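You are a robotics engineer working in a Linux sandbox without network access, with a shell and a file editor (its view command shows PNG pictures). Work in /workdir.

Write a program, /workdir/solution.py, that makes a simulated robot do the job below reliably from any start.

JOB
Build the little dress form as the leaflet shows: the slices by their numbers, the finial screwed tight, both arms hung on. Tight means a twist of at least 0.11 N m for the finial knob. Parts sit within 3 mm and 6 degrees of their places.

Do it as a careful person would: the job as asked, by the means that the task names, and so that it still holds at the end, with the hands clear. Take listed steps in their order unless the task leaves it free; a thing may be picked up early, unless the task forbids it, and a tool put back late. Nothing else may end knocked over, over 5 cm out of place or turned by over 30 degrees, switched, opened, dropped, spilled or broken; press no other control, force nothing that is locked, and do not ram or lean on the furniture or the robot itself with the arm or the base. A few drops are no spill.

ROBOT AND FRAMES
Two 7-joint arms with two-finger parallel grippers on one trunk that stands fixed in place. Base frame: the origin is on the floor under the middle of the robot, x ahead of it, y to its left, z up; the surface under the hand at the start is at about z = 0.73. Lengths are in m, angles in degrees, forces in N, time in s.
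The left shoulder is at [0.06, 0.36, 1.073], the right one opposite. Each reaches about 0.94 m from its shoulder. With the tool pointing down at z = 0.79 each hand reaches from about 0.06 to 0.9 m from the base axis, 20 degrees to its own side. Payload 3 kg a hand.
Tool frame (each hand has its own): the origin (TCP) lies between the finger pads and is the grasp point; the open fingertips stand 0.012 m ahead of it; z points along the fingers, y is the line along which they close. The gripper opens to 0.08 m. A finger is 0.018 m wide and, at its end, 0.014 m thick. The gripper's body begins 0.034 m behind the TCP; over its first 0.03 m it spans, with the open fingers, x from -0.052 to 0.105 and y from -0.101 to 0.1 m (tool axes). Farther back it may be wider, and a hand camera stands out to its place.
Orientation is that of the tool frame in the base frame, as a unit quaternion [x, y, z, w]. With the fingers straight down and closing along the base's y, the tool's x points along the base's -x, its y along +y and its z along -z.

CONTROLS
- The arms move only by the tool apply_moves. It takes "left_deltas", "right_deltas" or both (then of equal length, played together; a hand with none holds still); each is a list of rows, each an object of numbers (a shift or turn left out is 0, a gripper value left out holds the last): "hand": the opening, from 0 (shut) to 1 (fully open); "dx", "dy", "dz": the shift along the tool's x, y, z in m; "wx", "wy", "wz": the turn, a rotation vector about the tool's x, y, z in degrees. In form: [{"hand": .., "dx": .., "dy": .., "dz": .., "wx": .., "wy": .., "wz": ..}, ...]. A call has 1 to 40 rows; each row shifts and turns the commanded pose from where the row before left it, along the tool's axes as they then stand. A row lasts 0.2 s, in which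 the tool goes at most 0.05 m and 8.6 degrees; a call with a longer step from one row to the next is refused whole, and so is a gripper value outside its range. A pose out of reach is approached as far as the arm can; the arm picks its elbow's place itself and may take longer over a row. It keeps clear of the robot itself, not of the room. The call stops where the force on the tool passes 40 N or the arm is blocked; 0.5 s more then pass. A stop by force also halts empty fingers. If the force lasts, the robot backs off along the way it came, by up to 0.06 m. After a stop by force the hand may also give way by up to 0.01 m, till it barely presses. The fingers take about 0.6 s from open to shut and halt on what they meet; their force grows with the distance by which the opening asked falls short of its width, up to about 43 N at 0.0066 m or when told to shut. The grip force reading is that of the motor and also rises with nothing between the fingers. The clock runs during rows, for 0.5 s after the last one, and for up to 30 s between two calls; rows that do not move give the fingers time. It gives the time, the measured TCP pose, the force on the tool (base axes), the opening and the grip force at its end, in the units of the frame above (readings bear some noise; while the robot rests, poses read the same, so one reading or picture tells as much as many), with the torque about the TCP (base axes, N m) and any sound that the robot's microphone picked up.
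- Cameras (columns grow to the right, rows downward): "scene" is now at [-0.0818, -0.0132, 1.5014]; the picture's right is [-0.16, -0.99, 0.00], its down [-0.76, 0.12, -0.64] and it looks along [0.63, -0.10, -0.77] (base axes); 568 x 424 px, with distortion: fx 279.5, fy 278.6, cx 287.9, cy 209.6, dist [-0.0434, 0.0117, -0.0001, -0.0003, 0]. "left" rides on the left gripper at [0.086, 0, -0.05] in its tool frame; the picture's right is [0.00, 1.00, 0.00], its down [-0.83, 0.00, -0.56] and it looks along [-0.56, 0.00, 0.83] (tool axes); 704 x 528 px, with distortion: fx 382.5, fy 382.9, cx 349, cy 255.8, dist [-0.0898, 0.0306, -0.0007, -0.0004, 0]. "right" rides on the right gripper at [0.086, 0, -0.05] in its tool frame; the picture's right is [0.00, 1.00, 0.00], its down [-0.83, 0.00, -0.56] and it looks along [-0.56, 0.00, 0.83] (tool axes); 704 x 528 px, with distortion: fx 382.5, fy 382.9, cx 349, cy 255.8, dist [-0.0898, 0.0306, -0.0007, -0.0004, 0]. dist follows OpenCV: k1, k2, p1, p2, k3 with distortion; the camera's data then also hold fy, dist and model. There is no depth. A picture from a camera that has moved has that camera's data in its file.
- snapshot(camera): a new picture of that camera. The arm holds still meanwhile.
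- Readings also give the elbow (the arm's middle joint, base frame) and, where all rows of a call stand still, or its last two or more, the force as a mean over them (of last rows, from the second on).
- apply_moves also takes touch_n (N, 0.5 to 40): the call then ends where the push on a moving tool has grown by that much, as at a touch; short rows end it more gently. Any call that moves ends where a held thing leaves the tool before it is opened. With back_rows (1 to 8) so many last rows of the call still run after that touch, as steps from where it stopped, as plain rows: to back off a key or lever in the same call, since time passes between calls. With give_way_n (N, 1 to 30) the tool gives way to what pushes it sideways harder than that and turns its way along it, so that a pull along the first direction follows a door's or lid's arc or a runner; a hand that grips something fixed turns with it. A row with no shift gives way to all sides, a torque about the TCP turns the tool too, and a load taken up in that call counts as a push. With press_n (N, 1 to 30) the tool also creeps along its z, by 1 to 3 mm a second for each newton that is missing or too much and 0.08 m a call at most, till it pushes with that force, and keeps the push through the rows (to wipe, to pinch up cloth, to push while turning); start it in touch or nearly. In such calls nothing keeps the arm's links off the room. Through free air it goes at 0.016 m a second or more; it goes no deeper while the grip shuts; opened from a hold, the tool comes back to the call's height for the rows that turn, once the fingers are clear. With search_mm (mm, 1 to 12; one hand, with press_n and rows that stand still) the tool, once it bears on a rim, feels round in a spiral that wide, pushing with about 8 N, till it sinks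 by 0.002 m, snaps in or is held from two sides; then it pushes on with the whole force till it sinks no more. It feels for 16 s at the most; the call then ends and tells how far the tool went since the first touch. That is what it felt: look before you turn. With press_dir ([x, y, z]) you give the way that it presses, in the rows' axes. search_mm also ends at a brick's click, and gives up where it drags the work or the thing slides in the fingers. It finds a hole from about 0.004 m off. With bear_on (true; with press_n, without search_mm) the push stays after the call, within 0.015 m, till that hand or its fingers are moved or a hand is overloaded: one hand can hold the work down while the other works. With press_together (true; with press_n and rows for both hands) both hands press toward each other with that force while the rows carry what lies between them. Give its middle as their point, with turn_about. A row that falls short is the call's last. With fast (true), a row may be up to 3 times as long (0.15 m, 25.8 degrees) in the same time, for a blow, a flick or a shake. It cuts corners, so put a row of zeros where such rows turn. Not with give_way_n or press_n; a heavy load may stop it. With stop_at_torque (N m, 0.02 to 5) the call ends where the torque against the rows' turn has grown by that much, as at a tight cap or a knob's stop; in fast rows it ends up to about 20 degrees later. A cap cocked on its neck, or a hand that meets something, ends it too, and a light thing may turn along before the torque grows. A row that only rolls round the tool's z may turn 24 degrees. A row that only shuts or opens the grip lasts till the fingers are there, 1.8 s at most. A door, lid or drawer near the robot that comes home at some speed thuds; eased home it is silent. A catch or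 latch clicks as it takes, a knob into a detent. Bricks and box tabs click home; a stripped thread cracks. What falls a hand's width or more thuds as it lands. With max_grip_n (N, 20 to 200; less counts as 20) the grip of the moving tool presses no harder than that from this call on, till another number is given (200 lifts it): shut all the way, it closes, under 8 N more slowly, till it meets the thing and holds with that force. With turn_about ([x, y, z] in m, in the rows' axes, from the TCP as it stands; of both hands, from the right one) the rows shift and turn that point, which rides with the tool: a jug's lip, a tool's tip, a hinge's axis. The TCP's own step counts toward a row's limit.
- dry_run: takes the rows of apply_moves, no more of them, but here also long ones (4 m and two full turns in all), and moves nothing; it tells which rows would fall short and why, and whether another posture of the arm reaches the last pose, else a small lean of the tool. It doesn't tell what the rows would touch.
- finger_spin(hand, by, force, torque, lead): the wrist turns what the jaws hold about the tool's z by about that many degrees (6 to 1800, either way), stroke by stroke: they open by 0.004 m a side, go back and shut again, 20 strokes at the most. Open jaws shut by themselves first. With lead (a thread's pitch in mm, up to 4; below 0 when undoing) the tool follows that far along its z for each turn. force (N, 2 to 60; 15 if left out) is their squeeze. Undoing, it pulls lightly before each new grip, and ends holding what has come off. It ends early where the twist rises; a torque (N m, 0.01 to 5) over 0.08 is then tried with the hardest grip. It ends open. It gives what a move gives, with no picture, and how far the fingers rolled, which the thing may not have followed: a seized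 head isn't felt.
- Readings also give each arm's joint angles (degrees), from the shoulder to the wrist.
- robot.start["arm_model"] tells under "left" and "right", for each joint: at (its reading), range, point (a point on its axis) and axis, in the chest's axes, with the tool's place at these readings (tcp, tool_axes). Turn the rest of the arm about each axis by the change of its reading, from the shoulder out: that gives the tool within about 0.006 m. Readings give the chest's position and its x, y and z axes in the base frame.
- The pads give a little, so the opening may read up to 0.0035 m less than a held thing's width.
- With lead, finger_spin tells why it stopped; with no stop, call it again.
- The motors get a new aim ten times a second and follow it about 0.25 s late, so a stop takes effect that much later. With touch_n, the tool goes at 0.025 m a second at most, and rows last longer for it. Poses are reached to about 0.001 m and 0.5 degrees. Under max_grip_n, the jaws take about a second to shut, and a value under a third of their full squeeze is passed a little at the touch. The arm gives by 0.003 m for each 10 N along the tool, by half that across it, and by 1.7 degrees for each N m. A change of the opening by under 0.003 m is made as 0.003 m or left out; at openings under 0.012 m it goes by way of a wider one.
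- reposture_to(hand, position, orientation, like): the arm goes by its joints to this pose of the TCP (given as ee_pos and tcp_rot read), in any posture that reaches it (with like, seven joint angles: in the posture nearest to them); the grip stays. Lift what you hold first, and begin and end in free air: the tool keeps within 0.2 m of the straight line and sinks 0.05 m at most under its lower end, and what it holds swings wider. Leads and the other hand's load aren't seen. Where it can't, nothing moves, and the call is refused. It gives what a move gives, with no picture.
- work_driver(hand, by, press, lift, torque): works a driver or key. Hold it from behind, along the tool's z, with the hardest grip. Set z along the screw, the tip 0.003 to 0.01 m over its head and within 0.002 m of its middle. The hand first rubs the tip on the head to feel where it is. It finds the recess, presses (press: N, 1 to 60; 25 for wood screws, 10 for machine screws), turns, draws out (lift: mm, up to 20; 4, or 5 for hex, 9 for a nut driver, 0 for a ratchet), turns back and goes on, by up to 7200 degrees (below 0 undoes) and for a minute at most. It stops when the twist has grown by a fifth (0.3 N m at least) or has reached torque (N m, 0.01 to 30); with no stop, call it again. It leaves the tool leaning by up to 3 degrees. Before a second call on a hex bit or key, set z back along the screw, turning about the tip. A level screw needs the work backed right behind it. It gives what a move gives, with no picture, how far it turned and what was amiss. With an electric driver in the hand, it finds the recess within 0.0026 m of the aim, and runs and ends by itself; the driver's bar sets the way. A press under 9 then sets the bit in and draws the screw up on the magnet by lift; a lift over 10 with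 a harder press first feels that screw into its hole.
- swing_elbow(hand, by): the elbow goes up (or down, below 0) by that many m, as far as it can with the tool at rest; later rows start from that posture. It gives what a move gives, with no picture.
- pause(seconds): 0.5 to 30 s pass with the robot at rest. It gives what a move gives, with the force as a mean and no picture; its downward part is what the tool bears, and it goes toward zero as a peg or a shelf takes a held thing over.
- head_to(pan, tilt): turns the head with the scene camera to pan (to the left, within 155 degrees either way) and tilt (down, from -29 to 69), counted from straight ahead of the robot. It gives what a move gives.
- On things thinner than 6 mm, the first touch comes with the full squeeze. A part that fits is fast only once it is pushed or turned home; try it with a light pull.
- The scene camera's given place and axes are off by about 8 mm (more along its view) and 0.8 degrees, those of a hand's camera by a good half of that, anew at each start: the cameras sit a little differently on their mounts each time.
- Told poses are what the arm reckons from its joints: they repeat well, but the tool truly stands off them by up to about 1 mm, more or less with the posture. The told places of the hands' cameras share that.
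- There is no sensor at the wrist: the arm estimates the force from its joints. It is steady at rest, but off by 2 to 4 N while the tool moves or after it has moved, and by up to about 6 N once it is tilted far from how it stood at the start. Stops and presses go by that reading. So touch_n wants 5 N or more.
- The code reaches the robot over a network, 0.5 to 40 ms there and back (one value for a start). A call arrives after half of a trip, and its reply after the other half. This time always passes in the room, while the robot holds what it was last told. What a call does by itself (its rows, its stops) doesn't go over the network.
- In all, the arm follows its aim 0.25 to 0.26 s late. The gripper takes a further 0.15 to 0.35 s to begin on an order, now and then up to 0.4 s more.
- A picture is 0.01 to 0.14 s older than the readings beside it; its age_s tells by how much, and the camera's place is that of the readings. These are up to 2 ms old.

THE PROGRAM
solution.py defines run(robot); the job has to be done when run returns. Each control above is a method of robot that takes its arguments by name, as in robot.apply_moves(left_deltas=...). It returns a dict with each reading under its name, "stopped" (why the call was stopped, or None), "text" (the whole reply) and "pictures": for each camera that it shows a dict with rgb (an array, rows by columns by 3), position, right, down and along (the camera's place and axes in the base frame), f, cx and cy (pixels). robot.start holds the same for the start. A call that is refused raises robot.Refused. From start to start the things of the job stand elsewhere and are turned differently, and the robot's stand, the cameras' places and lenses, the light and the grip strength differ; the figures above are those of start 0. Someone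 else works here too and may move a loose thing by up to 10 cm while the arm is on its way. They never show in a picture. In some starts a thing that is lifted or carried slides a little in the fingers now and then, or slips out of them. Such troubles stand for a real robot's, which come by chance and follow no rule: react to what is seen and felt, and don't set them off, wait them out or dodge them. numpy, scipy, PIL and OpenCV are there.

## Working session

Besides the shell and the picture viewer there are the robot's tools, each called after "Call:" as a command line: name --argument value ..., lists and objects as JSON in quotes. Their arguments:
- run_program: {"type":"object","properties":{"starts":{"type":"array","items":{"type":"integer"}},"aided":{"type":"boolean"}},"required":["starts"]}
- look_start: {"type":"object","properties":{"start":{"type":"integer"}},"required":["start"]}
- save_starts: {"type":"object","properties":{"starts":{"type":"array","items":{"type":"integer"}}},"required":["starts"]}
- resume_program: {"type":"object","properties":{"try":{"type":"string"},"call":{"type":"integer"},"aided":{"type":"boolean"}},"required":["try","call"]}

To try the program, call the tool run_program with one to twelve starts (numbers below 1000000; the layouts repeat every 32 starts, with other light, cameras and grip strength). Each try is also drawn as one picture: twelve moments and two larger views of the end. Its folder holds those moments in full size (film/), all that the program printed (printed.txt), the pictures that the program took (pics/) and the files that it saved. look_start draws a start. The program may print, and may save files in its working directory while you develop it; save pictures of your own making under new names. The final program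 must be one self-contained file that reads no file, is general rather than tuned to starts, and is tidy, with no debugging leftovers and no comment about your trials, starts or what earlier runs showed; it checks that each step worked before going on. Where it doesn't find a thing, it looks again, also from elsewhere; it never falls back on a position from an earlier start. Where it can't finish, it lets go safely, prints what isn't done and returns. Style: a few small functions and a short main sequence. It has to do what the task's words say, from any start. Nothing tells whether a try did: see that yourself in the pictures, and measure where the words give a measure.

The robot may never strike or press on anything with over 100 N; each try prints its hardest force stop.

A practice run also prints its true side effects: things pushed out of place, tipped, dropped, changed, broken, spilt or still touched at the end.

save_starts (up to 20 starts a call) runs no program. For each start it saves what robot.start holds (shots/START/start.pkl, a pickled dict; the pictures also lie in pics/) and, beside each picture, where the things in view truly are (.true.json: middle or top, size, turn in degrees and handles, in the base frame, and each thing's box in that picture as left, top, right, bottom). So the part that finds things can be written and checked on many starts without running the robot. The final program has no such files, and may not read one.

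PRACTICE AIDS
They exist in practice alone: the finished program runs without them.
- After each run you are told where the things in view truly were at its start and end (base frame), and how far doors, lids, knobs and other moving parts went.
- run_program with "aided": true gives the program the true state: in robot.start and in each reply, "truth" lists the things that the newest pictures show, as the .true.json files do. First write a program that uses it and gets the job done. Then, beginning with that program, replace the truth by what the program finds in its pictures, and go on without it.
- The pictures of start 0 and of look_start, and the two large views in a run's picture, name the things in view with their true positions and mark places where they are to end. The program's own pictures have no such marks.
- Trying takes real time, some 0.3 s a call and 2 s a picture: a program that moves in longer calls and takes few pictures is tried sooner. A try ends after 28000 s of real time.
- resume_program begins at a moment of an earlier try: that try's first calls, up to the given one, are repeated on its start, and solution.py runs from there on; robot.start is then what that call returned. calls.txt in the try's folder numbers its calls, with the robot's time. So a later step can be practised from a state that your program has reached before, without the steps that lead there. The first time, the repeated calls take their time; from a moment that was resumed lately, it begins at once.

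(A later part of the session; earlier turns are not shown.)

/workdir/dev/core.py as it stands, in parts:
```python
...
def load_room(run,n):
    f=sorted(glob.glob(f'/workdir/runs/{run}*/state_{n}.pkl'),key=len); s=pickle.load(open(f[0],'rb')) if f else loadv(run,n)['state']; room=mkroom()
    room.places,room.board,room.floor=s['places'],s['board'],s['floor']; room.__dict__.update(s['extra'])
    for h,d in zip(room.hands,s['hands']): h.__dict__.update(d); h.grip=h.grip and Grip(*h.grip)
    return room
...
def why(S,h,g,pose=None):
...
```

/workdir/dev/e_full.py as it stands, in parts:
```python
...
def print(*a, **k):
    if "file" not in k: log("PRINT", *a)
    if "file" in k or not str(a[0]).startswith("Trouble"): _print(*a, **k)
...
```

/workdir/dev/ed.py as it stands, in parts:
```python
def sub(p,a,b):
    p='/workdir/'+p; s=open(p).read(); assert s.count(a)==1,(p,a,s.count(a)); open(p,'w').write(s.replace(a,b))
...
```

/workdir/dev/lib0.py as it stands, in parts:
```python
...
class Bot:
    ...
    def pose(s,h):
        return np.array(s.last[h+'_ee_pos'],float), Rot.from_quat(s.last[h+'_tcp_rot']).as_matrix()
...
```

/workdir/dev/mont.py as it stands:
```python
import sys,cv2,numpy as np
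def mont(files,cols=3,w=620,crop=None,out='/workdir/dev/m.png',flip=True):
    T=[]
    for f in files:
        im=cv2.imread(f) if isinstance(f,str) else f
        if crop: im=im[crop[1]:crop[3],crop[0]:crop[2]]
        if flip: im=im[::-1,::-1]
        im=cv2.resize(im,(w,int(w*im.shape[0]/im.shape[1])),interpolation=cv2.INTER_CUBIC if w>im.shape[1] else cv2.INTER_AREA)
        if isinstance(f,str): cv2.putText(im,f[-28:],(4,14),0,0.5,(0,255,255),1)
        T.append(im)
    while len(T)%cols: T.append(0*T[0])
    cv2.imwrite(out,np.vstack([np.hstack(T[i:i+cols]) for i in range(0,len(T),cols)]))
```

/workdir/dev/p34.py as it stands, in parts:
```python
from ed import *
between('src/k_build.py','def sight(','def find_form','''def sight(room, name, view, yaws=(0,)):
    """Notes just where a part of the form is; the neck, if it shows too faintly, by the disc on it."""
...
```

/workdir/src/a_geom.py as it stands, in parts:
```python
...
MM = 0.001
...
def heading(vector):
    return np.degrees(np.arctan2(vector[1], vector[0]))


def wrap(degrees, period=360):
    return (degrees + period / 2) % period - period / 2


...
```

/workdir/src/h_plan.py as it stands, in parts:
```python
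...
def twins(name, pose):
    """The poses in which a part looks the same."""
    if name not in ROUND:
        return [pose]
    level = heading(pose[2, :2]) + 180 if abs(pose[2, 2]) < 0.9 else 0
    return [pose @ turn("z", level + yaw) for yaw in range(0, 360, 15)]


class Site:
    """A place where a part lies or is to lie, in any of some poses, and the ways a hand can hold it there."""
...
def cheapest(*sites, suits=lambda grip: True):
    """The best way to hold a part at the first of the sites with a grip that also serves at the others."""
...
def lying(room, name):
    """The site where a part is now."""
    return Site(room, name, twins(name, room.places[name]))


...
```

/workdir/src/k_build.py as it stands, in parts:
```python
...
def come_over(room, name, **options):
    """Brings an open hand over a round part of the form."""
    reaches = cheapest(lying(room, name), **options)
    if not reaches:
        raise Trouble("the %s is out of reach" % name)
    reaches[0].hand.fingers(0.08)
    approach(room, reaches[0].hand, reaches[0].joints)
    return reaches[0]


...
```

```bash
cd /workdir; cat src/g_room.py src/b_hand.py src/b_arm.py
```

```text
# ---------------------------------------------------------------- keeping clear of things

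def box(xs, ys, zs):
    """The low and the high corner."""
    return np.array([xs, ys, zs], float).T * MM


HAND_BODY = np.array([box((-26, 26), (-105, 105), (-60, -32)), box((-35, 35), (-106, 106), (-115, -54)),
                      box((-55, 0), (-25, 25), (-110, -46)), box((0, 80), (-10, 10), (-100, -48)),
                      box((68, 108), (-20, 20), (-72, -31))])
SIDE_ROOM, FRONT = 0.65, -0.12


def hand_boxes(gap):
    inner = gap / 2 / MM
    finger = np.array([box((-9.3, 9.3), (inner, inner + 15), (-8, 12.1)), box((-12, 12), (inner + 5, inner + 29), (-36, -8))])
    return np.concatenate([HAND_BODY, finger, finger * (1, -1, 1)])


def box_corners(boxes):
    return np.concatenate([block(*corners.T) for corners in boxes])


def box_distance(boxes, points):
    (low, high), points = boxes.transpose(1, 2, 0)[..., None], np.ascontiguousarray(points.T)[:, None]
    return np.sqrt(np.square(np.minimum(np.maximum(points, low), high) - points).sum(0).min(0))


# Along the forearm, which bulges to one side: how far to that side, how far back from the wrist, and the radius.
FOREARM_BALLS = MM * np.array([(0, 0, 68), (75, 0, 68), (75, 60, 60), (45, 120, 70), (20, 180, 75), (0, 250, 75), (0, 320, 85)])


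def link_balls(elbow, wrist, tool):
    """Balls (centre and radius) that cover the arm from its elbow to its hand."""
    forearm = wrist[:3, 3] + FOREARM_BALLS[:, :2] @ (wrist[:3, 1], -elbow[:3, 2])
    centres = np.r_[apply(elbow, [(0, -0.055, 0), (0, 0.055, 0)]), forearm, apply(tool, np.outer((-0.14, -0.19, -0.24), UP))]
    return np.c_[centres, np.r_[0.085, 0.085, FOREARM_BALLS[:, 2], 0.06, 0.065, 0.06]]


def arm_balls(frames, gap):
    """Balls that cover an arm and its hand."""
    points = apply(frames[2], np.concatenate([block(*np.linspace(*corners, 4).T) for corners in hand_boxes(gap)]))
    return np.r_[link_balls(*frames), np.c_[points, np.full(len(points), 0.008)]]


def shape_balls(shape, pose):
    return np.c_[apply(pose, shape.sparse), np.full(len(shape.sparse), shape.cell / 2 + MM)]


class Room:
    """Where things are, and how the arms get about between them."""

    def __init__(self, robot):
        self.robot, self.hands = robot, [Hand(robot, "left"), Hand(robot, "right")]
        self.places, self.mounted, self.begun, self.tried = {}, [], set(), Counter()
        self.board, self.floor = shift(0.6, 0, BOARD_Z), 1.0

    def other(self, hand):
        return self.hands[hand is self.hands[0]]

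    def wariness(self, name, hand, grip):
        """What counts against a grip that has been tried before."""
        return self.tried[name, hand.side, grip.pose.tobytes()] / 2

    def things(self, *without):
        """The shapes and poses of the things that no hand holds."""
        without = [*without, *(hand.load for hand in self.hands)]
        return [(SHAPES[name], pose) for name, pose in self.places.items() if name not in without]

    def obstacles(self, focus=None, without=()):
        """Balls that cover the things that no hand holds, finely near the focus."""
        found = [np.zeros((0, 4))]
        for shape, pose in self.things(*without):
            balls = shape_balls(shape, pose)
            if focus is not None:
                fine = np.c_[apply(pose, shape.points), np.full(len(shape.points), shape.spacing)]
                balls = np.r_[fine[norm(fine[:, :3] - focus, axis=1) < 0.06], balls[norm(balls[:, :3] - focus, axis=1) > 0.055]]
            found.append(balls)
        return np.concatenate(found)

    def other_arm(self, hand):
        """Balls that cover the other arm and what it holds."""
        other = self.other(hand)
        balls = arm_balls(other.forward(other.joints), other.gap)
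        return np.r_[balls, shape_balls(SHAPES[other.load], other.pose @ other.hold)] if other.load else balls

    def hand_clearance(self, tool, boxes, obstacles):
        """How far boxes that ride with the tool stay from the obstacles, the table and the wall."""
        corners = apply(inv(self.board) @ tool, box_corners(boxes))
        off_board = (abs(corners[:, :2]) > SHAPES["board"].box[1, :2] + 3 * MM).any(1)
        height = corners[:, 2] + BOARD_Z - self.floor + off_board * (BOARD_Z - TABLE_Z)
        near = obstacles[norm(obstacles[:, :3] - tool[:3, 3], axis=1) < 0.2 + obstacles[:, 3]]
        return min(height.min(), SIDE_ROOM - abs(corners[:, 1]).max(),
                   np.min(box_distance(boxes, apply(inv(tool), near[:, :3])) - near[:, 3], initial=0.05))

    def arm_clearance(self, frames, obstacles):
        balls = link_balls(*frames)
        room = np.minimum(balls[:, 2] - self.floor, SIDE_ROOM + 0.02 - abs(apply(inv(self.board), balls[:, :3])[:, 1]))
        free = np.min(cdist(balls[:, :3], obstacles[:, :3]) - obstacles[:, 3], axis=1, initial=1)
        return (np.minimum(room, free) - balls[:, 3]).min()

    def posture_clearance(self, frames, gap, obstacles):
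        return min(self.hand_clearance(frames[2], hand_boxes(gap), obstacles), self.arm_clearance(frames, obstacles))

    def route(self, hand, goal):
        """Postures by which the arm gets to the goal posture, clear of everything."""
        obstacles = np.r_[self.obstacles(), self.other_arm(hand)]

        def clearance(joints):
            frames = hand.forward(joints)
            load = self.hand_clearance(frames[2] @ hand.hold, SHAPES[hand.load].boxes, obstacles) if hand.load else 1
            return min(load, self.posture_clearance(frames, hand.gap, obstacles))

        @functools.cache
        def toll(a, b):
            """The length of a stage, and much more where a load would be carried out beyond the table's front."""
            tools = [inv(self.board) @ hand.forward(joints)[2] for joints in np.linspace(a, b, 5) if hand.load]
            return span(a, b) * (1 + sum(10 * max(0, FRONT - tool[0, 3]) for tool in tools)) + 0.05 * (a != b)

        @functools.cache
        def clear(a, b, margin):
            for joints in np.linspace(a, b, int(span(a, b) / 0.02) + 2):
                if clearance(joints) < min(margin, *(least + 0.1 * span(joints, end) for end, least in ends.items())):
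                    return False
            return True

        start, goal = tuple(hand.joints), tuple(goal)
        ends = {end: min(clearance(end) * np.array([0.6, 1]) - 2 * MM).clip(None, 0.012) for end in (start, goal)}
        for sprinkled, margin in ((0, 0.025), (50, 0.025), (50, 0.012)):
            outs = [[end] + [tuple(joints) for joints in hand.raised(end, sprinkled)] for end in (start, goal)]
            paths = [(start, first, *middle, last, goal) for first, last in itertools.product(*outs)
                     for middle in ((), (tuple(hand.rest),))]
            for path in sorted(paths, key=lambda path: sum(map(toll, path, path[1:]))):
                if (clear(*path[:2], ends[start]) and clear(*path[-2:], ends[goal])
                        and all(clear(a, b, margin) for a, b in zip(path[1:-2], path[2:-1]))):
                    return [np.array(b) for a, b in zip(path, path[1:]) if a != b]
        raise Trouble("the %s arm has no free way" % hand.side)


# ---------------------------------------------------------------- the hands

MOUNT = shift(0.086, 0, -0.05) @ turn("y", -34.2) @ turn("z", 90)


def told_pose(picture):
    pose = shift(*picture["position"])
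    pose[:3, :3] = Rotation.from_matrix(np.c_[picture["right"], picture["down"], picture["along"]]).as_matrix()
    return pose


def glide(poses, step):
    """The poses of straight moves from each pose to the next, one for each row."""
    rows = []
    for start, goal in zip(poses, poses[1:]):
        way, spin = goal[:3, 3] - start[:3, 3], unscrew(inv(start) @ goal)[3:]
        count = int(np.ceil(max(norm(way) / step, np.degrees(norm(spin)) / 6, 1e-3)))
        rows += [shift(*share * way) @ start @ screw(np.r_[0, 0, 0, share * spin])
                 for share in np.arange(1, count + 1) / count]
    return rows


def rows_through(poses):
    steps = [unscrew(inv(a) @ b) for a, b in zip(poses, poses[1:])]
    return [dict(zip(("dx", "dy", "dz", "wx", "wy", "wz"),
                     np.r_[step[:3], np.degrees(step[3:])].tolist())) for step in steps]


class Hand(Arm):
    """One arm with its gripper and camera; load is the part it holds, and hold that part's pose in the tool frame."""

    def __init__(self, robot, side):
        super().__init__(1 if side == "left" else -1)
        self.robot, self.side = robot, side
        self.mount, self.cast, self.board = MOUNT, None, None
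        self.load, self.hold, self.grip = None, None, None
        self.read(robot.start)
        self.aim = self.pose

    def read(self, reply):
        self.reply, self.stopped = reply, reply["stopped"]
        self.pose = shift(*reply[self.side + "_ee_pos"])
        self.pose[:3, :3] = Rotation.from_quat(reply[self.side + "_tcp_rot"]).as_matrix()
        self.joints = np.array(reply[self.side + "_joint angles"])
        self.gap = reply[self.side + "_finger_gap"]

    def play(self, rows, **options):
        self.read(self.robot.apply_moves(**{self.side + "_deltas": rows}, **options))

    def move(self, *goals, step=0.02, rest=1, **options):
        """Goes straight through the poses and stands still for some rows; True if nothing stopped it."""
        poses = [self.aim] + glide([self.aim, *goals], step)
        self.play(rows_through(poses + poses[-1:] * rest), **options)
        self.aim = self.pose if self.stopped or "press_n" in options else poses[-1]
        return not self.stopped

    def assume(self, joints, splits=3):
        """Goes to a posture by the joints; where that is refused, in shorter stages, and at last in a straight line."""
        goal = self.forward(joints)[2]
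        try:
            self.read(self.robot.reposture_to(hand=self.side, position=goal[:3, 3].tolist(), like=joints.tolist(),
                                              orientation=Rotation.from_matrix(goal[:3, :3]).as_quat().tolist()))
        except self.robot.Refused:
            if splits:
                self.assume((self.joints + joints) / 2, splits - 1)
                self.assume(joints, splits - 1)
            else:
                self.move(goal)
        arrived = not self.stopped and apart(self.pose, goal) < 0.01
        self.aim = goal if arrived else self.pose
        if not arrived:
            raise Trouble("the %s arm did not get to its posture" % self.side)

    def fingers(self, gap, **options):
        for _ in range(2):
            self.play([{"hand": float(np.clip(gap / 0.08, 0, 1))}], **options)
            if not self.stopped:
                break
            self.aim = self.pose

    def spin(self, **options):
        """Turns what is between the fingers; True if the twist stopped it."""
        self.read(self.robot.finger_spin(hand=self.side, **options))
        self.aim = self.pose
        return "twist" in (self.stopped or "")

    def squashed(self):
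        """The pose of the held part; one of linen and foam is narrower between the fingers."""
        least = 0.7 if "linen" in SHAPES[self.load].materials else 1
        return self.pose @ stretch((0, 1, 0), np.clip((self.gap + MM) / self.grip.width, least, 1)) @ self.hold

    def finger_shapes(self):
        return [(FINGER, self.pose @ turn("z", yaw) @ shift(y=self.gap / 2)) for yaw in (0, 180)]

    def look(self):
        self.read(self.robot.pause(seconds=0.5))
        picture = self.robot.snapshot(camera=self.side)["pictures"][self.side]
        self.pose = placed(told_pose(picture) @ inv(MOUNT), self.pose[:3, 3])
        return View(picture, self.pose @ self.mount, self.cast, self.finger_shapes())


# ---------------------------------------------------------------- the arms' kinematics

JOINT_RANGE = np.array([[-164, -99, -164, 6, -164, -33, -209], [164, 99, 164, 174, 164, 179, 119]])
JOINT_MARGIN = np.array([10, 8, 10, 3, 10, 8, 9])
LEVERS = np.radians([0.6, 0.6, 0.4, 0.45, 0.2, 0.2, 0.1])
UPPER_ARM, FOREARM, WRIST = (0.0825, 0, 0.316), (-0.0825, 0, 0.384), (-0.088, 0, 0.207)


def span(a, b):
    """Roughly how far the hand moves from one posture to another."""
    return abs(np.subtract(a, b)) @ LEVERS


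class Arm:
    """Joint angles (degrees, as they read) and poses of one arm."""

    def __init__(self, sign):
        self.sign = sign
        self.shoulder = np.array([0.06, 0.36 * sign, 1.073])
        self.mirror = np.array([-sign, 1, -sign, 1, -sign, 1, -sign])
        self.rest = self.postures([shift(0.38, 0.38 * sign, 1.25) @ DOWN])[0][0]

    def forward(self, joints):
        """The poses of the elbow, the wrist (mirrored with the arm) and the tool."""
        q = joints * self.mirror
        elbow = (shift(*self.shoulder) @ turn("z", q[0]) @ turn("y", q[1]) @ turn("z", q[2])
                 @ shift(*UPPER_ARM) @ turn("y", q[3]))
        wrist = elbow @ shift(*FOREARM) @ turn("z", q[4]) @ turn("y", q[5])
        return elbow, wrist * (1, -self.sign, 1, 1), wrist @ shift(*WRIST) @ turn("z", q[6])

    def solutions(self, pose, rolls):
        """All postures that reach the pose with these last joint angles; NaN where there is none."""
        def spun(axis, angles):
            return Rotation.from_rotvec(np.outer(np.nan_to_num(angles), np.eye(3)[axis]))

        q7 = np.tile(np.radians(rolls), 2)
        wrist = Rotation.from_matrix(pose[:3, :3]) * spun(2, -q7)
        line = wrist.inv().apply(pose[:3, 3] - self.shoulder) - WRIST
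        upper, fore = norm(UPPER_ARM), norm(FOREARM)
        with np.errstate(all="ignore"):
            bend = np.arccos(((line ** 2).sum(1) - upper ** 2 - fore ** 2) / (2 * upper * fore))
            q4 = bend + np.arctan2(UPPER_ARM[0], UPPER_ARM[2]) - np.arctan2(FOREARM[0], FOREARM[2])
            reach = spun(1, -q4).apply(UPPER_ARM) + FOREARM
            q5 = np.arcsin(-line[:, 1] / reach[:, 0])
        q5[len(rolls):] = np.pi - q5[len(rolls):]
        q6 = np.arctan2(reach[:, 0] * np.cos(q5), reach[:, 2]) - np.arctan2(line[:, 0], line[:, 2])
        m = (wrist * spun(1, -q6) * spun(2, -q5) * spun(1, -q4)).as_matrix()
        q = np.degrees(np.c_[np.arctan2(m[:, 1, 2], m[:, 0, 2]), np.arccos(np.clip(m[:, 2, 2], -1, 1)),
                             np.arctan2(m[:, 2, 1], -m[:, 2, 0]), q4, q5, q6, q7])
        q = np.array([q, q * [1, -1, 1, 1, 1, 1, 1] + [180, 0, 180, 0, 0, 0, 0]]) * self.mirror
        return wrap(q - JOINT_RANGE.mean(0)) + JOINT_RANGE.mean(0)

    def postures(self, poses, suit=lambda postures: True):
        """The easiest postures that suit a short straight move through the poses, and their strain."""
        outward = (poses[0][:3, 3] - self.shoulder) @ poses[0][:3, :3]
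        rolls = 180 - heading(outward) + np.arange(-180, 180, 3)
        q = np.array([self.solutions(pose, rolls) for pose in poses])
        swapped = abs(q[:, ::-1] - q[0]).sum(3) < abs(q - q[0]).sum(3)
        q = np.where(swapped[..., None], q[:, ::-1], q).reshape(len(poses), -1, 7)
        room = np.minimum(q - JOINT_RANGE[0], JOINT_RANGE[1] - q) - JOINT_MARGIN
        with np.errstate(invalid="ignore"):
            fine = (room > 0).all((0, 2)) & (q[..., 3] > 40).all(0) & (np.ptp(q, axis=0) < 50).all(1)
        strain = (abs(q[..., [2, 4]]).sum(2) / 100 + np.exp(-room.clip(0) / 8).sum(2)).max(0)
        ranked = np.argsort(np.where(fine, strain, np.inf))[:min(fine.sum(), 60):5]
        return next(((q[:, index], strain[index]) for index in ranked if suit(q[:, index])), (None, np.inf))

    def raised(self, joints, sprinkled):
        """Postures like this one that have the tool higher up, so many of them chosen by lot."""
        found = [joints - np.eye(7)[1] * by for by in (15, 30, 50)]
        found += list(np.random.default_rng(0).normal(found[1], 15, (sprinkled, 7)))
        tool = self.forward(joints)[2]
        outward = unit((tool[:3, 3] - self.shoulder) * (1, 1, 0))
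        for up, out in itertools.product((0.06, 0.12, 0.2, 0.3), (0, -0.4, 0.3)):
            q = self.solutions(shift(*up * (UP + out * outward)) @ tool, (joints * self.mirror)[6:]).reshape(-1, 7)
            found += list(q[(abs(q - joints) < 60).all(1)])
        return [q for q in found if (np.minimum(q - JOINT_RANGE[0], JOINT_RANGE[1] - q) > JOINT_MARGIN / 2).all()]
```

```bash
cd /workdir/dev; cat > t83.py <<'E'
from core import *
R=load_room('048',876)
for m in (0.4,2,3,4):
    t=time.time(); S=Site(R,'neck',twins('neck',R.places['neck']),m*MM); r=cheapest(S)
    if not r: print(m,None); continue
    r=r[0]; tool=r.pose@r.grip.pose
    print(m,r.hand.side,r.grip.cost,'closing vs shoulder x',round(wrap(heading(tool[:3,1])-heading(R.places['shoulder'][:3,0]),180)),why(S,r.hand,r.grip,r.pose),round(time.time()-t,1))
E
python3 t83.py; cat /workdir/src/j_carry.py
```

```text
0.4 left 1.15 closing vs shoulder x 27 z[ 0.5  -0.5  -0.71] floor 50.0 {'disc': array([20.2,  7.7,  7.7]), 'first arm': array([39. , 18.1,  1.3]), 'second arm': array([38.3, 17. ,  1.2]), 'shoulder': array([40.8, 21.4,  3. ]), 'neck': array([22.8, 10. ,  7.3]), 'finial': array([10. ,  9.9,  4.1])} IK True arm 54 3.8
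2 left 1.15 closing vs shoulder x 42 z[ 0.61 -0.36 -0.71] floor 50.0 {'disc': array([20.2,  7.4,  7.4]), 'first arm': array([42. , 23. ,  7.1]), 'second arm': array([41.4, 22.2,  7.9]), 'shoulder': array([40.4, 20.6,  3. ]), 'neck': array([22.6, 10.2,  7.3]), 'finial': array([9.7, 9.6, 4. ])} IK True arm 55 3.8
3 left 1.15 closing vs shoulder x 72 z[ 0.71 -0.01 -0.71] floor 50.0 {'disc': array([19.5,  5.9,  5.8]), 'shoulder': array([41.4, 22.3,  3.8]), 'neck': array([22.3,  9.9,  7.4]), 'finial': array([10. ,  9.7,  4.1])} IK True arm 51 3.8
4 left 1.15 closing vs shoulder x 57 z[-0.68  0.19 -0.71] floor 50.0 {'disc': array([19.6,  5.5,  5.4]), 'shoulder': array([41.6, 22.6,  4.3]), 'neck': array([22.3,  9.9,  7.5]), 'finial': array([10.1,  9.7,  4.1])} IK True arm 54 3.9


# ---------------------------------------------------------------- taking parts up and putting them down

def see_hold(hand, view):
    """Notes how the part sits in the fingers; False if it is not seen there."""
    if hand.gap < EMPTY:
        return False
    squashed = hand.squashed()
    steady = judge(hand.load, squashed, [view], (0.5, 0.5, 0.5, 1, 1, 1), 5, trust=0.5, squeeze=hand.pose[:3, 1])
    end_on = hand.load in ARMS and hand.grip.exact
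    slid = steady if end_on and steady[0] >= SEEN else refit(hand.load, squashed, [view], squeeze=hand.pose[:3, 1])
    rating, pose = slid if slid[0] > steady[0] + 0.05 else steady
    if rating >= SEEN:
        hand.hold = inv(hand.pose) @ unstretched(pose, SHAPES[hand.load].middle)
        view.screens.append((SHAPES[hand.load], pose))
    return rating >= SEEN


def check_hold(hand):
    """A picture that shows the part in the fingers."""
    view = hand.look()
    if not see_hold(hand, view):
        raise Trouble("the %s is not in the fingers" % hand.load)
    return view


def straddle(hand, grip, way):
    """Brings the open fingers down the way."""
    hand.fingers(grip.width + PLAY)
    hand.move(way[0])
    if not hand.move(*way[1:], rest=2, touch_n=8) and apart(hand.pose, way[-1]) > 2 * MM:
        hand.move(*way[1::-1])
        raise Trouble("the fingers met something")


def take(room, name, reach):
    """Grips a part and lifts it; False if it turns out to lie elsewhere."""
    hand, grip = reach.hand, reach.grip
    room.tried[name, hand.side, grip.pose.tobytes()] += 1
    hand.fingers(0.08)
    approach(room, hand, reach.joints)
    if not spot(room, name, [hand.look()], hand.board, 0.06):
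        hunt(room, name)
        return False
    reach = lying(room, name).reach(hand, grip)
    if not reach or apart(hand.forward(reach.joints)[2], hand.pose) > 0.04:
        return False
    way = [pose @ grip.pose for pose in way_to(name, reach.pose)]
    straddle(hand, grip, way)
    hand.fingers(0, max_grip_n=200 if name == "stand" else 30)
    hand.load, hand.hold, hand.grip = name, inv(hand.pose) @ reach.pose, grip
    hand.move(*way[1::-1])
    check_hold(hand)
    return True


def clings(hand):
    """Whether the part that was let go has stayed on a finger."""
    view, play = hand.look(), (hand.gap - hand.grip.width) / 2
    return any(judge(hand.load, hand.pose @ shift(y=y) @ hand.hold, [view], (2, 2, 2, 3, 3, 3), 10)[0] >= SEEN for y in (-play, play))


def release(room, hand, way, wipes=()):
    """Lets go of the part where it is, and draws back along the way.

    wipes: how much lower the fingers may go, one try after the other, to wipe off a part that clings to them.
    """
    start, room.places[hand.load] = hand.aim, hand.pose @ hand.hold
    hand.fingers(min(hand.grip.width, hand.gap + 6 * MM) + PLAY)
    hand.move(*way, step=0.01)
    for lower in (*wipes, None):
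        if not clings(hand):
            break
        if lower is None:
            raise Trouble("the %s clings to a finger" % hand.load)
        hand.move(start, touch_n=6)
        hand.fingers(hand.gap + 9 * MM)
        hand.move(shift(z=-lower) @ start, step=2 * MM, touch_n=12)
        hand.move(*way, step=0.01)
    hand.load = None
    hand.fingers(0.08)


def put_down(room, reach):
    """Sets the part down; one that has slid in the fingers, on its lowest corner."""
    hand, name = reach.hand, reach.hand.load
    approach(room, hand, reach.joints)
    see_hold(hand, hand.look())
    tool = inv(hand.hold) if apart(inv(hand.hold), reach.grip.pose) < 0.01 else reach.grip.pose
    way = [pose @ tool for pose in way_to(name, reach.pose)]
    held, lying_there = (apply(pose, SHAPES[name].corners)[:, 2].min() for pose in (way[2] @ hand.hold, reach.pose))
    hand.move(way[1])
    hand.move(shift(z=lying_there - held - 1.5 * MM) @ way[2], touch_n=6)
    release(room, hand, way[1::-1], (4 * MM, 7 * MM))
    room.places[name] = reach.pose


def move_part(room, name, start, goal):
    if take(room, name, start):
        put_down(room, goal)


def push(room, name):
    hand, joints, yaw, way = plan_push(room, name)
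    room.tried[name, yaw // 45] += 1
    hand.fingers(0)
    approach(room, hand, joints)
    hand.move(*way, touch_n=8)
    hand.move(shift(z=HOVER) @ hand.aim)
    hunt(room, name)


def relocate(room, name, goal):
    """Carries a part to where it can be gripped for the goal, or else gives it a push."""
    reaches = plan_stopover(room, name, goal)
    if reaches:
        move_part(room, name, *reaches)
    else:
        push(room, name)


def meet(room, hand, ways):
    """Brings the held part and the other hand to the start of one of some ways; gives its number."""
    own, others, index = plan_meeting(room, hand, ways)
    approach(room, hand, own)
    travel(room, room.other(hand), others)
    return index


def hand_over(room, hand, grips):
    """Passes the held part on to the other hand, which takes it with one of the grips."""
    other, name = room.other(hand), hand.load
    grip = grips[meet(room, hand, [[backed(grip.pose), grip.pose] for grip in grips])]
    check_hold(hand)
    view = other.look()
    view.screens += hand.finger_shapes()
    rating, pose = judge(name, hand.pose @ hand.hold, [view], (2, 2, 2, 1, 1, 1), 12, trust=0.5)
    pose = pose if rating >= SEEN else hand.pose @ hand.hold
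    straddle(other, grip, [backed(pose @ grip.pose), pose @ grip.pose])
    other.fingers(0, max_grip_n=30)
    if other.gap < grip.width / 2:
        other.fingers(grip.width + PLAY)
        other.move(backed(other.pose))
        raise Trouble("the other hand did not get hold of the " + name)
    release(room, hand, [backed(hand.pose)])
    other.load, other.hold, other.grip = name, inv(other.pose) @ pose, grip
    park(room, hand)
    check_hold(other)
    return other


def fetch(room, name, goals):
    """Takes a part up with a grip that can bring it to one of the goals; gives the hand."""
    for _ in range(6):
        goal = Site(room, name, goals)
        reach, takers = plan_fetch(lying(room, name), goal) or (None, None)
        if not reach:
            relocate(room, name, goal)
        elif take(room, name, reach):
            return hand_over(room, reach.hand, takers) if takers else reach.hand
    raise Trouble("the %s could not be taken up" % name)


def set_aside(room, hand):
    """Frees a hand: puts down what it holds, or looks for what it has lost."""
    name = hand.load
    hand.fingers(0)
    if hand.gap < EMPTY:
        room.places[name], hand.load = settled(SHAPES[name], hand.pose @ hand.hold, room.board), None
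        hand.fingers(0.08)
        return hunt(room, name)
    if name in ARMS and hand.grip.exact:
        room.places[name] = room.board @ HOLDERS[name]
    back, elsewhere = [Site(room, name, twins(name, room.places[name]), -3 * MM)], stopovers(room, name, -2 * MM)
    sites = itertools.chain(back, elsewhere) if name in ARMS and hand.grip.exact else itertools.chain(elsewhere, back)
    reach = next(filter(None, (site.reach(hand, hand.grip) for site in sites)), None)
    if not reach:
        raise Trouble("there is no place to put the %s down" % name)
    put_down(room, reach)
```

```bash
cd /workdir/dev; cat ed.py; python3 - <<'E'
from ed import *
sub('src/k_build.py','''    """Brings an open hand over a round part of the form."""
    reaches = cheapest(lying(room, name), **options)
''','''    """Brings an open hand over a round part of the form, with room to spare around the fingers if that can be had."""
    roomy = Site(room, name, twins(name, room.places[name]), 3 * MM)
    reaches = cheapest(roomy, **options) or cheapest(lying(room, name), **options)
''')
E
./mk.sh z_dev.py e_full.py e8.py; cat e_full.py e8.py; cat sm2.sh
```

```text
def sub(p,a,b):
    p='/workdir/'+p; s=open(p).read(); assert s.count(a)==1,(p,a,s.count(a)); open(p,'w').write(s.replace(a,b))
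def between(p,a,b,new):
    p='/workdir/'+p; s=open(p).read(); i=s.index(a); j=s.index(b,i+1) if b else len(s); open(p,'w').write(s[:i]+new+s[j:])

_init = Room.__init__
def _i(s, robot): _init(s, robot); NOW["room"] = s
Room.__init__ = _i
def _p(room, step): log("STEP", [k for k, v in STEPS.items() if v is step], "t %.0f" % NOW["t"])
wrapf("persist", lambda r, room, step: mark("done"), _p)
_print = print
def print(*a, **k):
    if "file" not in k: log("PRINT", *a)
    if "file" in k or not str(a[0]).startswith("Trouble"): _print(*a, **k)
_run = run
@guarded
def run(robot): _run(Proxy(robot))

@guarded
def run(robot):
    if robot.start["time"] == 0: return _run(Proxy(robot))
    path, first = open("/workdir/dev/resume.txt").read().split("\n")[:2]
    robot, room = start(robot, "/workdir/runs/" + path)
    for step in list(STEPS)[list(STEPS).index(first):]: persist(room, STEPS[step])
    persist(room, stand_clear)
#!/bin/bash
for d in $(ls -d /workdir/runs/$1*); do echo "== $(basename $d) $(grep MARK $d/log.txt | tail -1)"; grep "PRINT\|PUT\|SEATED.*False\|Error\|crack\|left the\|slid\|blocked\|leant\|force passed" $d/log.txt | grep -v "tossed\|ASSUME" | sed 's/PRINT //; s/Trouble: //; s/ tilt.*//; s/\.[0-9][0-9]*\( *\)/\1/g; s/  */ /g' | cut -c1-${2:-90} | head -${3:-60} | tr '\n' ';'; echo; done
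```

Call:
run_program --starts '[47,49,50,33,34,35]' --aided true

```text
start 47: the program ran to its end; ended at 1052 s after 614 calls; force stops 0; side effects: none; picture: runs/049_start47/film.png
truly, at the start (base frame, m): dress form stand middle [0.541, -0.047, 0.78], turned 0.0 degrees; hem slice middle [0.64, -0.312, 0.753], turned -15.0 degrees; hip slice middle [0.414, 0.164, 0.753], turned 177.0 degrees; belly slice middle [0.552, -0.477, 0.753], turned -122.0 degrees; waist slice middle [0.661, 0.07, 0.753], turned -53.0 degrees; midriff slice middle [0.455, -0.344, 0.753], turned -130.0 degrees; rib slice middle [0.689, 0.277, 0.752], turned -173.0 degrees; bust slice middle [0.532, 0.091, 0.753], turned -18.0 degrees; shoulder slice middle [0.401, -0.477, 0.754], turned -19.0 degrees; form neck middle [0.656, 0.205, 0.759], turned 16.0 degrees; neck disc middle [0.406, -0.105, 0.749], turned -90.0 degrees; form arm middle [0.623, -0.509, 0.797], turned -90.0 degrees; form arm middle [0.622, -0.409, 0.797], turned 90.0 degrees; finial knob middle [0.368, -0.031, 0.75], turned 25.0 degrees; green work board middle [0.521, -0.104, 0.782], turned -90.0 degrees; dress form leaflet middle [0.839, -0.06, 0.863], turned -86.0 degrees
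truly, at the end (base frame, m): dress form stand middle [0.541, -0.047, 0.78], turned 0.0 degrees; hem slice middle [0.541, -0.045, 0.828], turned 1.0 degrees; hip slice middle [0.541, -0.045, 0.848], turned -1.0 degrees; belly slice middle [0.541, -0.046, 0.868], turned -1.0 degrees; waist slice middle [0.541, -0.047, 0.888], turned 0.0 degrees; midriff slice middle [0.54, -0.049, 0.908], turned -1.0 degrees; rib slice middle [0.54, -0.05, 0.927], turned 0.0 degrees; bust slice middle [0.54, -0.051, 0.947], turned 0.0 degrees; shoulder slice middle [0.54, -0.047, 0.968], turned 0.0 degrees; form neck middle [0.54, -0.046, 0.993], turned -3.0 degrees; neck disc middle [0.539, -0.046, 1.002], turned -90.0 degrees; form arm middle [0.49, -0.046, 0.936], turned 178.0 degrees; form arm middle [0.589, -0.047, 0.936], turned 0.0 degrees; finial knob middle [0.54, -0.046, 1.019], turned 108.0 degrees
The dress form is built.

start 49: the program ran to its end; ended at 1112 s after 641 calls; force stops 0; side effects: none; picture: runs/049_start49/film.png
truly, at the start (base frame, m): dress form stand middle [0.626, -0.007, 0.78], turned 165.0 degrees; hem slice middle [0.749, -0.18, 0.753], turned 51.0 degrees; hip slice middle [0.508, 0.313, 0.753], turned -178.0 degrees; belly slice middle [0.653, -0.332, 0.753], turned -131.0 degrees; waist slice middle [0.726, 0.264, 0.753], turned 38.0 degrees; midriff slice middle [0.481, -0.226, 0.753], turned -107.0 degrees; rib slice middle [0.687, 0.382, 0.753], turned 6.0 degrees; bust slice middle [0.569, 0.151, 0.753], turned -128.0 degrees; shoulder slice middle [0.463, -0.374, 0.754], turned -85.0 degrees; form neck middle [0.787, 0.178, 0.759], turned 169.0 degrees; neck disc middle [0.51, -0.01, 0.749], turned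 -90.0 degrees; form arm middle [0.725, -0.415, 0.797], turned -90.0 degrees; form arm middle [0.725, -0.315, 0.797], turned 90.0 degrees; finial knob middle [0.49, 0.204, 0.75], turned -134.0 degrees; green work board middle [0.625, -0.01, 0.782], turned -90.0 degrees
truly, at the end (base frame, m): dress form stand middle [0.635, -0.05, 0.78], turned 165.0 degrees; hem slice middle [0.635, -0.051, 0.828], turned 165.0 degrees; hip slice middle [0.634, -0.051, 0.848], turned 163.0 degrees; belly slice middle [0.634, -0.051, 0.868], turned 161.0 degrees; waist slice middle [0.635, -0.049, 0.888], turned 163.0 degrees; midriff slice middle [0.635, -0.047, 0.908], turned 162.0 degrees; rib slice middle [0.635, -0.046, 0.927], turned 163.0 degrees; bust slice middle [0.636, -0.046, 0.947], turned 164.0 degrees; shoulder slice middle [0.635, -0.05, 0.968], turned 163.0 degrees; form neck middle [0.635, -0.05, 0.993], turned 163.0 degrees; neck disc middle [0.635, -0.05, 1.002], turned -78.0 degrees; form arm middle [0.682, -0.065, 0.936], turned -19.0 degrees; form arm middle [0.587, -0.036, 0.936], turned 163.0 degrees; finial knob middle [0.635, -0.05, 1.019], turned 145.0 degrees
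The dress form is built.

start 50: the program ran to its end; ended at 1109 s after 636 calls; force stops 0; side effects: none; picture: runs/049_start50/film.png
truly, at the start (base frame, m): dress form stand middle [0.64, 0.0, 0.78], turned -90.0 degrees; hem slice middle [0.707, -0.168, 0.753], turned -148.0 degrees; hip slice middle [0.494, 0.314, 0.753], turned -57.0 degrees; belly slice middle [0.624, -0.361, 0.753], turned -169.0 degrees; waist slice middle [0.736, 0.26, 0.753], turned -117.0 degrees; midriff slice middle [0.568, -0.223, 0.753], turned 54.0 degrees; rib slice middle [0.64, 0.415, 0.753], turned -38.0 degrees; bust slice middle [0.621, 0.135, 0.753], turned 7.0 degrees; shoulder slice middle [0.501, -0.331, 0.754], turned 0.0 degrees; form neck middle [0.75, -0.037, 0.759], turned 133.0 degrees; neck disc middle [0.505, 0.0, 0.749], turned -90.0 degrees; form arm middle [0.72, -0.405, 0.797], turned -90.0 degrees; form arm middle [0.72, -0.305, 0.797], turned 90.0 degrees; finial knob middle [0.492, 0.204, 0.75], turned -160.0 degrees; green work board middle [0.62, 0.0, 0.782], turned -90.0 degrees
truly, at the end (base frame, m): dress form stand middle [0.64, 0.0, 0.78], turned -90.0 degrees; hem slice middle [0.641, 0.0, 0.828], turned -89.0 degrees; hip slice middle [0.641, 0.0, 0.848], turned -90.0 degrees; belly slice middle [0.641, 0.0, 0.868], turned -91.0 degrees; waist slice middle [0.638, 0.0, 0.888], turned -91.0 degrees; midriff slice middle [0.636, 0.0, 0.908], turned -91.0 degrees; rib slice middle [0.635, 0.0, 0.927], turned -92.0 degrees; bust slice middle [0.635, 0.0, 0.947], turned -91.0 degrees; shoulder slice middle [0.639, -0.001, 0.968], turned -92.0 degrees; form neck middle [0.639, -0.001, 0.993], turned 175.0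 degrees; neck disc middle [0.639, -0.001, 1.002], turned -80.0 degrees; form arm middle [0.64, 0.049, 0.936], turned 89.0 degrees; form arm middle [0.638, -0.05, 0.936], turned -92.0 degrees; finial knob middle [0.639, -0.001, 1.019], turned 117.0 degrees
The dress form is built.

start 33: the program ran to its end; ended at 1145 s after 627 calls; force stops 0; side effects: none; picture: runs/049_start33/film.png
truly, at the start (base frame, m): dress form stand middle [0.496, -0.126, 0.78], turned 25.0 degrees; hem slice middle [0.563, -0.288, 0.753], turned -84.0 degrees; hip slice middle [0.301, 0.198, 0.753], turned -145.0 degrees; belly slice middle [0.453, -0.436, 0.753], turned 136.0 degrees; waist slice middle [0.551, 0.124, 0.753], turned -10.0 degrees; midriff slice middle [0.349, -0.327, 0.753], turned 154.0 degrees; rib slice middle [0.566, 0.239, 0.753], turned -66.0 degrees; bust slice middle [0.483, 0.026, 0.753], turned 0.0 degrees; shoulder slice middle [0.285, -0.497, 0.754], turned 85.0 degrees; form neck middle [0.347, 0.295, 0.759], turned -70.0 degrees; neck disc middle [0.311, -0.119, 0.749], turned -89.0 degrees; form arm middle [0.534, -0.519, 0.797], turned -89.0 degrees; form arm middle [0.531, -0.42, 0.797], turned 91.0 degrees; finial knob middle [0.267, -0.148, 0.75], turned -32.0 degrees; dress form leaflet middle [0.75, -0.11, 0.863], turned -91.0 degrees; green work board middle [0.426, -0.116, 0.782], turned -89.0 degrees
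truly, at the end (base frame, m): dress form stand middle [0.496, -0.126, 0.78], turned 25.0 degrees; hem slice middle [0.495, -0.125, 0.828], turned 24.0 degrees; hip slice middle [0.495, -0.125, 0.848], turned 23.0 degrees; belly slice middle [0.495, -0.125, 0.868], turned 23.0 degrees; waist slice middle [0.496, -0.127, 0.888], turned 23.0 degrees; midriff slice middle [0.497, -0.13, 0.908], turned 23.0 degrees; rib slice middle [0.498, -0.13, 0.927], turned 23.0 degrees; bust slice middle [0.498, -0.13, 0.947], turned 24.0 degrees; shoulder slice middle [0.497, -0.127, 0.968], turned 24.0 degrees; form neck middle [0.497, -0.127, 0.993], turned -159.0 degrees; neck disc middle [0.497, -0.127, 1.002], turned -84.0 degrees; form arm middle [0.452, -0.147, 0.936], turned -156.0 degrees; form arm middle [0.542, -0.107, 0.936], turned 24.0 degrees; finial knob middle [0.497, -0.127, 1.019], turned 138.0 degrees
The dress form is built.

start 34: the program ran to its end; ended at 1290 s after 693 calls; force stops 0; side effects: none; picture: runs/049_start34/film.png
truly, at the start (base frame, m): dress form stand middle [0.714, 0.043, 0.78], turned -63.0 degrees; hem slice middle [0.737, -0.112, 0.753], turned 154.0 degrees; hip slice middle [0.462, 0.389, 0.753], turned 113.0 degrees; belly slice middle [0.641, -0.241, 0.753], turned -177.0 degrees; waist slice middle [0.748, 0.244, 0.753], turned -68.0 degrees; midriff slice middle [0.561, -0.122, 0.753], turned -71.0 degrees; rib slice middle [0.731, 0.436, 0.753], turned 115.0 degrees; bust slice middle [0.63, 0.254, 0.753], turned -161.0 degrees; shoulder slice middle [0.53, -0.253, 0.754], turned -104.0 degrees; form neck middle [0.632, 0.374, 0.759], turned 173.0 degrees; neck disc middle [0.51, 0.09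, 0.749], turned -90.0 degrees; form arm middle [0.725, -0.315, 0.797], turned -90.0 degrees; form arm middle [0.725, -0.215, 0.797], turned 90.0 degrees; finial knob middle [0.464, 0.046, 0.75], turned -108.0 degrees; green work board middle [0.625, 0.09, 0.782], turned -90.0 degrees
truly, at the end (base frame, m): dress form stand middle [0.665, 0.032, 0.78], turned -64.0 degrees; hem slice middle [0.666, 0.033, 0.828], turned -62.0 degrees; hip slice middle [0.666, 0.033, 0.848], turned -64.0 degrees; belly slice middle [0.665, 0.033, 0.868], turned -65.0 degrees; waist slice middle [0.663, 0.033, 0.888], turned -65.0 degrees; midriff slice middle [0.661, 0.032, 0.908], turned -64.0 degrees; rib slice middle [0.661, 0.032, 0.927], turned -64.0 degrees; bust slice middle [0.66, 0.032, 0.947], turned -64.0 degrees; shoulder slice middle [0.664, 0.034, 0.968], turned -65.0 degrees; form neck middle [0.664, 0.034, 0.993], turned 118.0 degrees; neck disc middle [0.663, 0.034, 1.002], turned -94.0 degrees; form arm middle [0.643, 0.079, 0.936], turned 115.0 degrees; form arm middle [0.685, -0.011, 0.936], turned -65.0 degrees; finial knob middle [0.664, 0.034, 1.019], turned 91.0 degrees
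The dress form is built.

start 35: the program ran to its end; ended at 1076 s after 620 calls; force stops 0; side effects: none; picture: runs/049_start35/film.png
truly, at the start (base frame, m): dress form stand middle [0.621, 0.068, 0.78], turned 9.0 degrees; hem slice middle [0.619, -0.158, 0.753], turned 26.0 degrees; hip slice middle [0.486, 0.434, 0.753], turned -121.0 degrees; belly slice middle [0.561, -0.303, 0.753], turned 34.0 degrees; waist slice middle [0.675, 0.289, 0.753], turned 176.0 degrees; midriff slice middle [0.454, -0.197, 0.753], turned 79.0 degrees; rib slice middle [0.677, 0.42, 0.753], turned -103.0 degrees; bust slice middle [0.572, 0.251, 0.753], turned -151.0 degrees; shoulder slice middle [0.414, -0.33, 0.754], turned 68.0 degrees; form neck middle [0.422, 0.091, 0.759], turned 112.0 degrees; neck disc middle [0.46, 0.04, 0.749], turned -90.0 degrees; form arm middle [0.675, -0.365, 0.797], turned -90.0 degrees; form arm middle [0.675, -0.265, 0.797], turned 90.0 degrees; finial knob middle [0.579, -0.085, 0.75], turned 134.0 degrees; green work board middle [0.575, 0.04, 0.782], turned -90.0 degrees
truly, at the end (base frame, m): dress form stand middle [0.625, 0.071, 0.78], turned 35.0 degrees; hem slice middle [0.624, 0.072, 0.828], turned 35.0 degrees; hip slice middle [0.624, 0.072, 0.848], turned 33.0 degrees; belly slice middle [0.625, 0.072, 0.868], turned 32.0 degrees; waist slice middle [0.625, 0.07, 0.888], turned 32.0 degrees; midriff slice middle [0.626, 0.069, 0.908], turned 32.0 degrees; rib slice middle [0.627, 0.068, 0.927], turned 33.0 degrees; bust slice middle [0.627, 0.068, 0.947], turned 34.0 degrees; shoulder slice middle [0.625, 0.071, 0.968], turned 34.0 degrees; form neck middle [0.625, 0.072, 0.993], turned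 122.0 degrees; neck disc middle [0.625, 0.072, 1.002], turned -28.0 degrees; form arm middle [0.583, 0.044, 0.936], turned -147.0 degrees; form arm middle [0.666, 0.099, 0.936], turned 34.0 degrees; finial knob middle [0.625, 0.072, 1.019], turned -169.0 degrees
The dress form is built.
```

```bash
cd /workdir/dev; ./sm2.sh 049; cat fin.py; python3 fin.py 049
```

```text
== 049_start33 [625] MARK done real 1968
[625] The dress form is built.;
== 049_start34 [693] MARK done real 2285
[62] PUT [0 0 0] left w55;[470] reposture_to heard: thud | stopped (right hand): the held thing left the tool; the c;[470] the right arm did not get to its posture;[693] The dress form is built.;
== 049_start35 [620] MARK done real 1818
[66] PUT [0 0 0] left w55;[620] The dress form is built.;
== 049_start47 [614] MARK done real 1692
[132] PUT [ 0 -0 0] right w11;[614] The dress form is built.;
== 049_start49 [641] MARK done real 1868
[61] PUT [ 0 -0 0] right w55;[158] PUT [ 0 -0 0] right w11;[641] The dress form is built.;
== 049_start50 [636] MARK done real 1798
[62] PUT [ 0 -0 0] right w30;[86] the hem is not in the fingers;[636] The dress form is built.;
from core import *
def final(run):
    T={}
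    for n in calls(run)[::-1][:12]:
        d=pickle.load(open(glob.glob(f'/workdir/runs/{run}/v/{n}.pkl')[0],'rb'))
        for t in d['truth']: T.setdefault(t['name'],t)
    T=list(T.values()); s=tr(T,'stand')[0]; S=shift(*s['centre'][:2],BOARD_Z)@turn('z',s['yaw']); o=[]
    for n in list(SLICES)+['neck','finial']:
        t=tr(T,n)
        if not t: continue
        e=apply(inv(S@SEATS[n]),t[0]['centre'])-SHAPES[n].middle
        o.append('%s %.1f'%(n[:3],norm(e[:2])*1e3)+('/%+.1f'%wrap(t[0]['yaw']-s['yaw']) if n in SLICES else ''))
    print(run,' '.join(o))
for p in sys.argv[1:]:
    for d in sorted(glob.glob('/workdir/runs/'+p+'*')):
        try: final(os.path.basename(d))
        except Exception as e: print(d,repr(e))
049_start33 hem 0.5/-1.0 hip 0.5/-2.0 bel 0.6/-2.0 wai 1.2/-2.0 mid 1.3/-2.0 rib 1.4/-1.0 bus 1.4/-1.0 sho 1.7/-1.0 nec 2.2 fin 2.2
049_start34 hem 0.5/+2.0 hip 0.5/+0.0 bel 1.1/-1.0 wai 1.8/-1.0 mid 1.9/+0.0 rib 2.2/+0.0 bus 2.2/+0.0 sho 2.7/-1.0 nec 2.8 fin 2.8
049_start35 hem 0.3/+0.0 hip 0.3/-2.0 bel 0.6/-3.0 wai 0.6/-3.0 mid 0.9/-3.0 rib 0.4/-2.0 bus 0.4/-1.0 sho 0.5/-1.0 nec 1.0 fin 1.0
049_start47 hem 0.5/+1.0 hip 0.5/-1.0 bel 0.0/-1.0 wai 0.9/+0.0 mid 1.4/-1.0 rib 1.4/+0.0 bus 1.0/+0.0 sho 1.1/+0.0 nec 1.4 fin 1.4
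049_start49 hem 0.6/+0.0 hip 0.8/-2.0 bel 0.7/-4.0 wai 0.3/-2.0 mid 0.8/-3.0 rib 1.0/-2.0 bus 0.1/-1.0 sho 0.5/-2.0 nec 0.0 fin 0.0
049_start50 hem 0.5/+1.0 hip 0.5/+0.0 bel 0.0/-1.0 wai 1.1/-1.0 mid 1.0/-1.0 rib 1.0/-2.0 bus 1.0/-1.0 sho 1.1/-2.0 nec 1.4 fin 1.4
```

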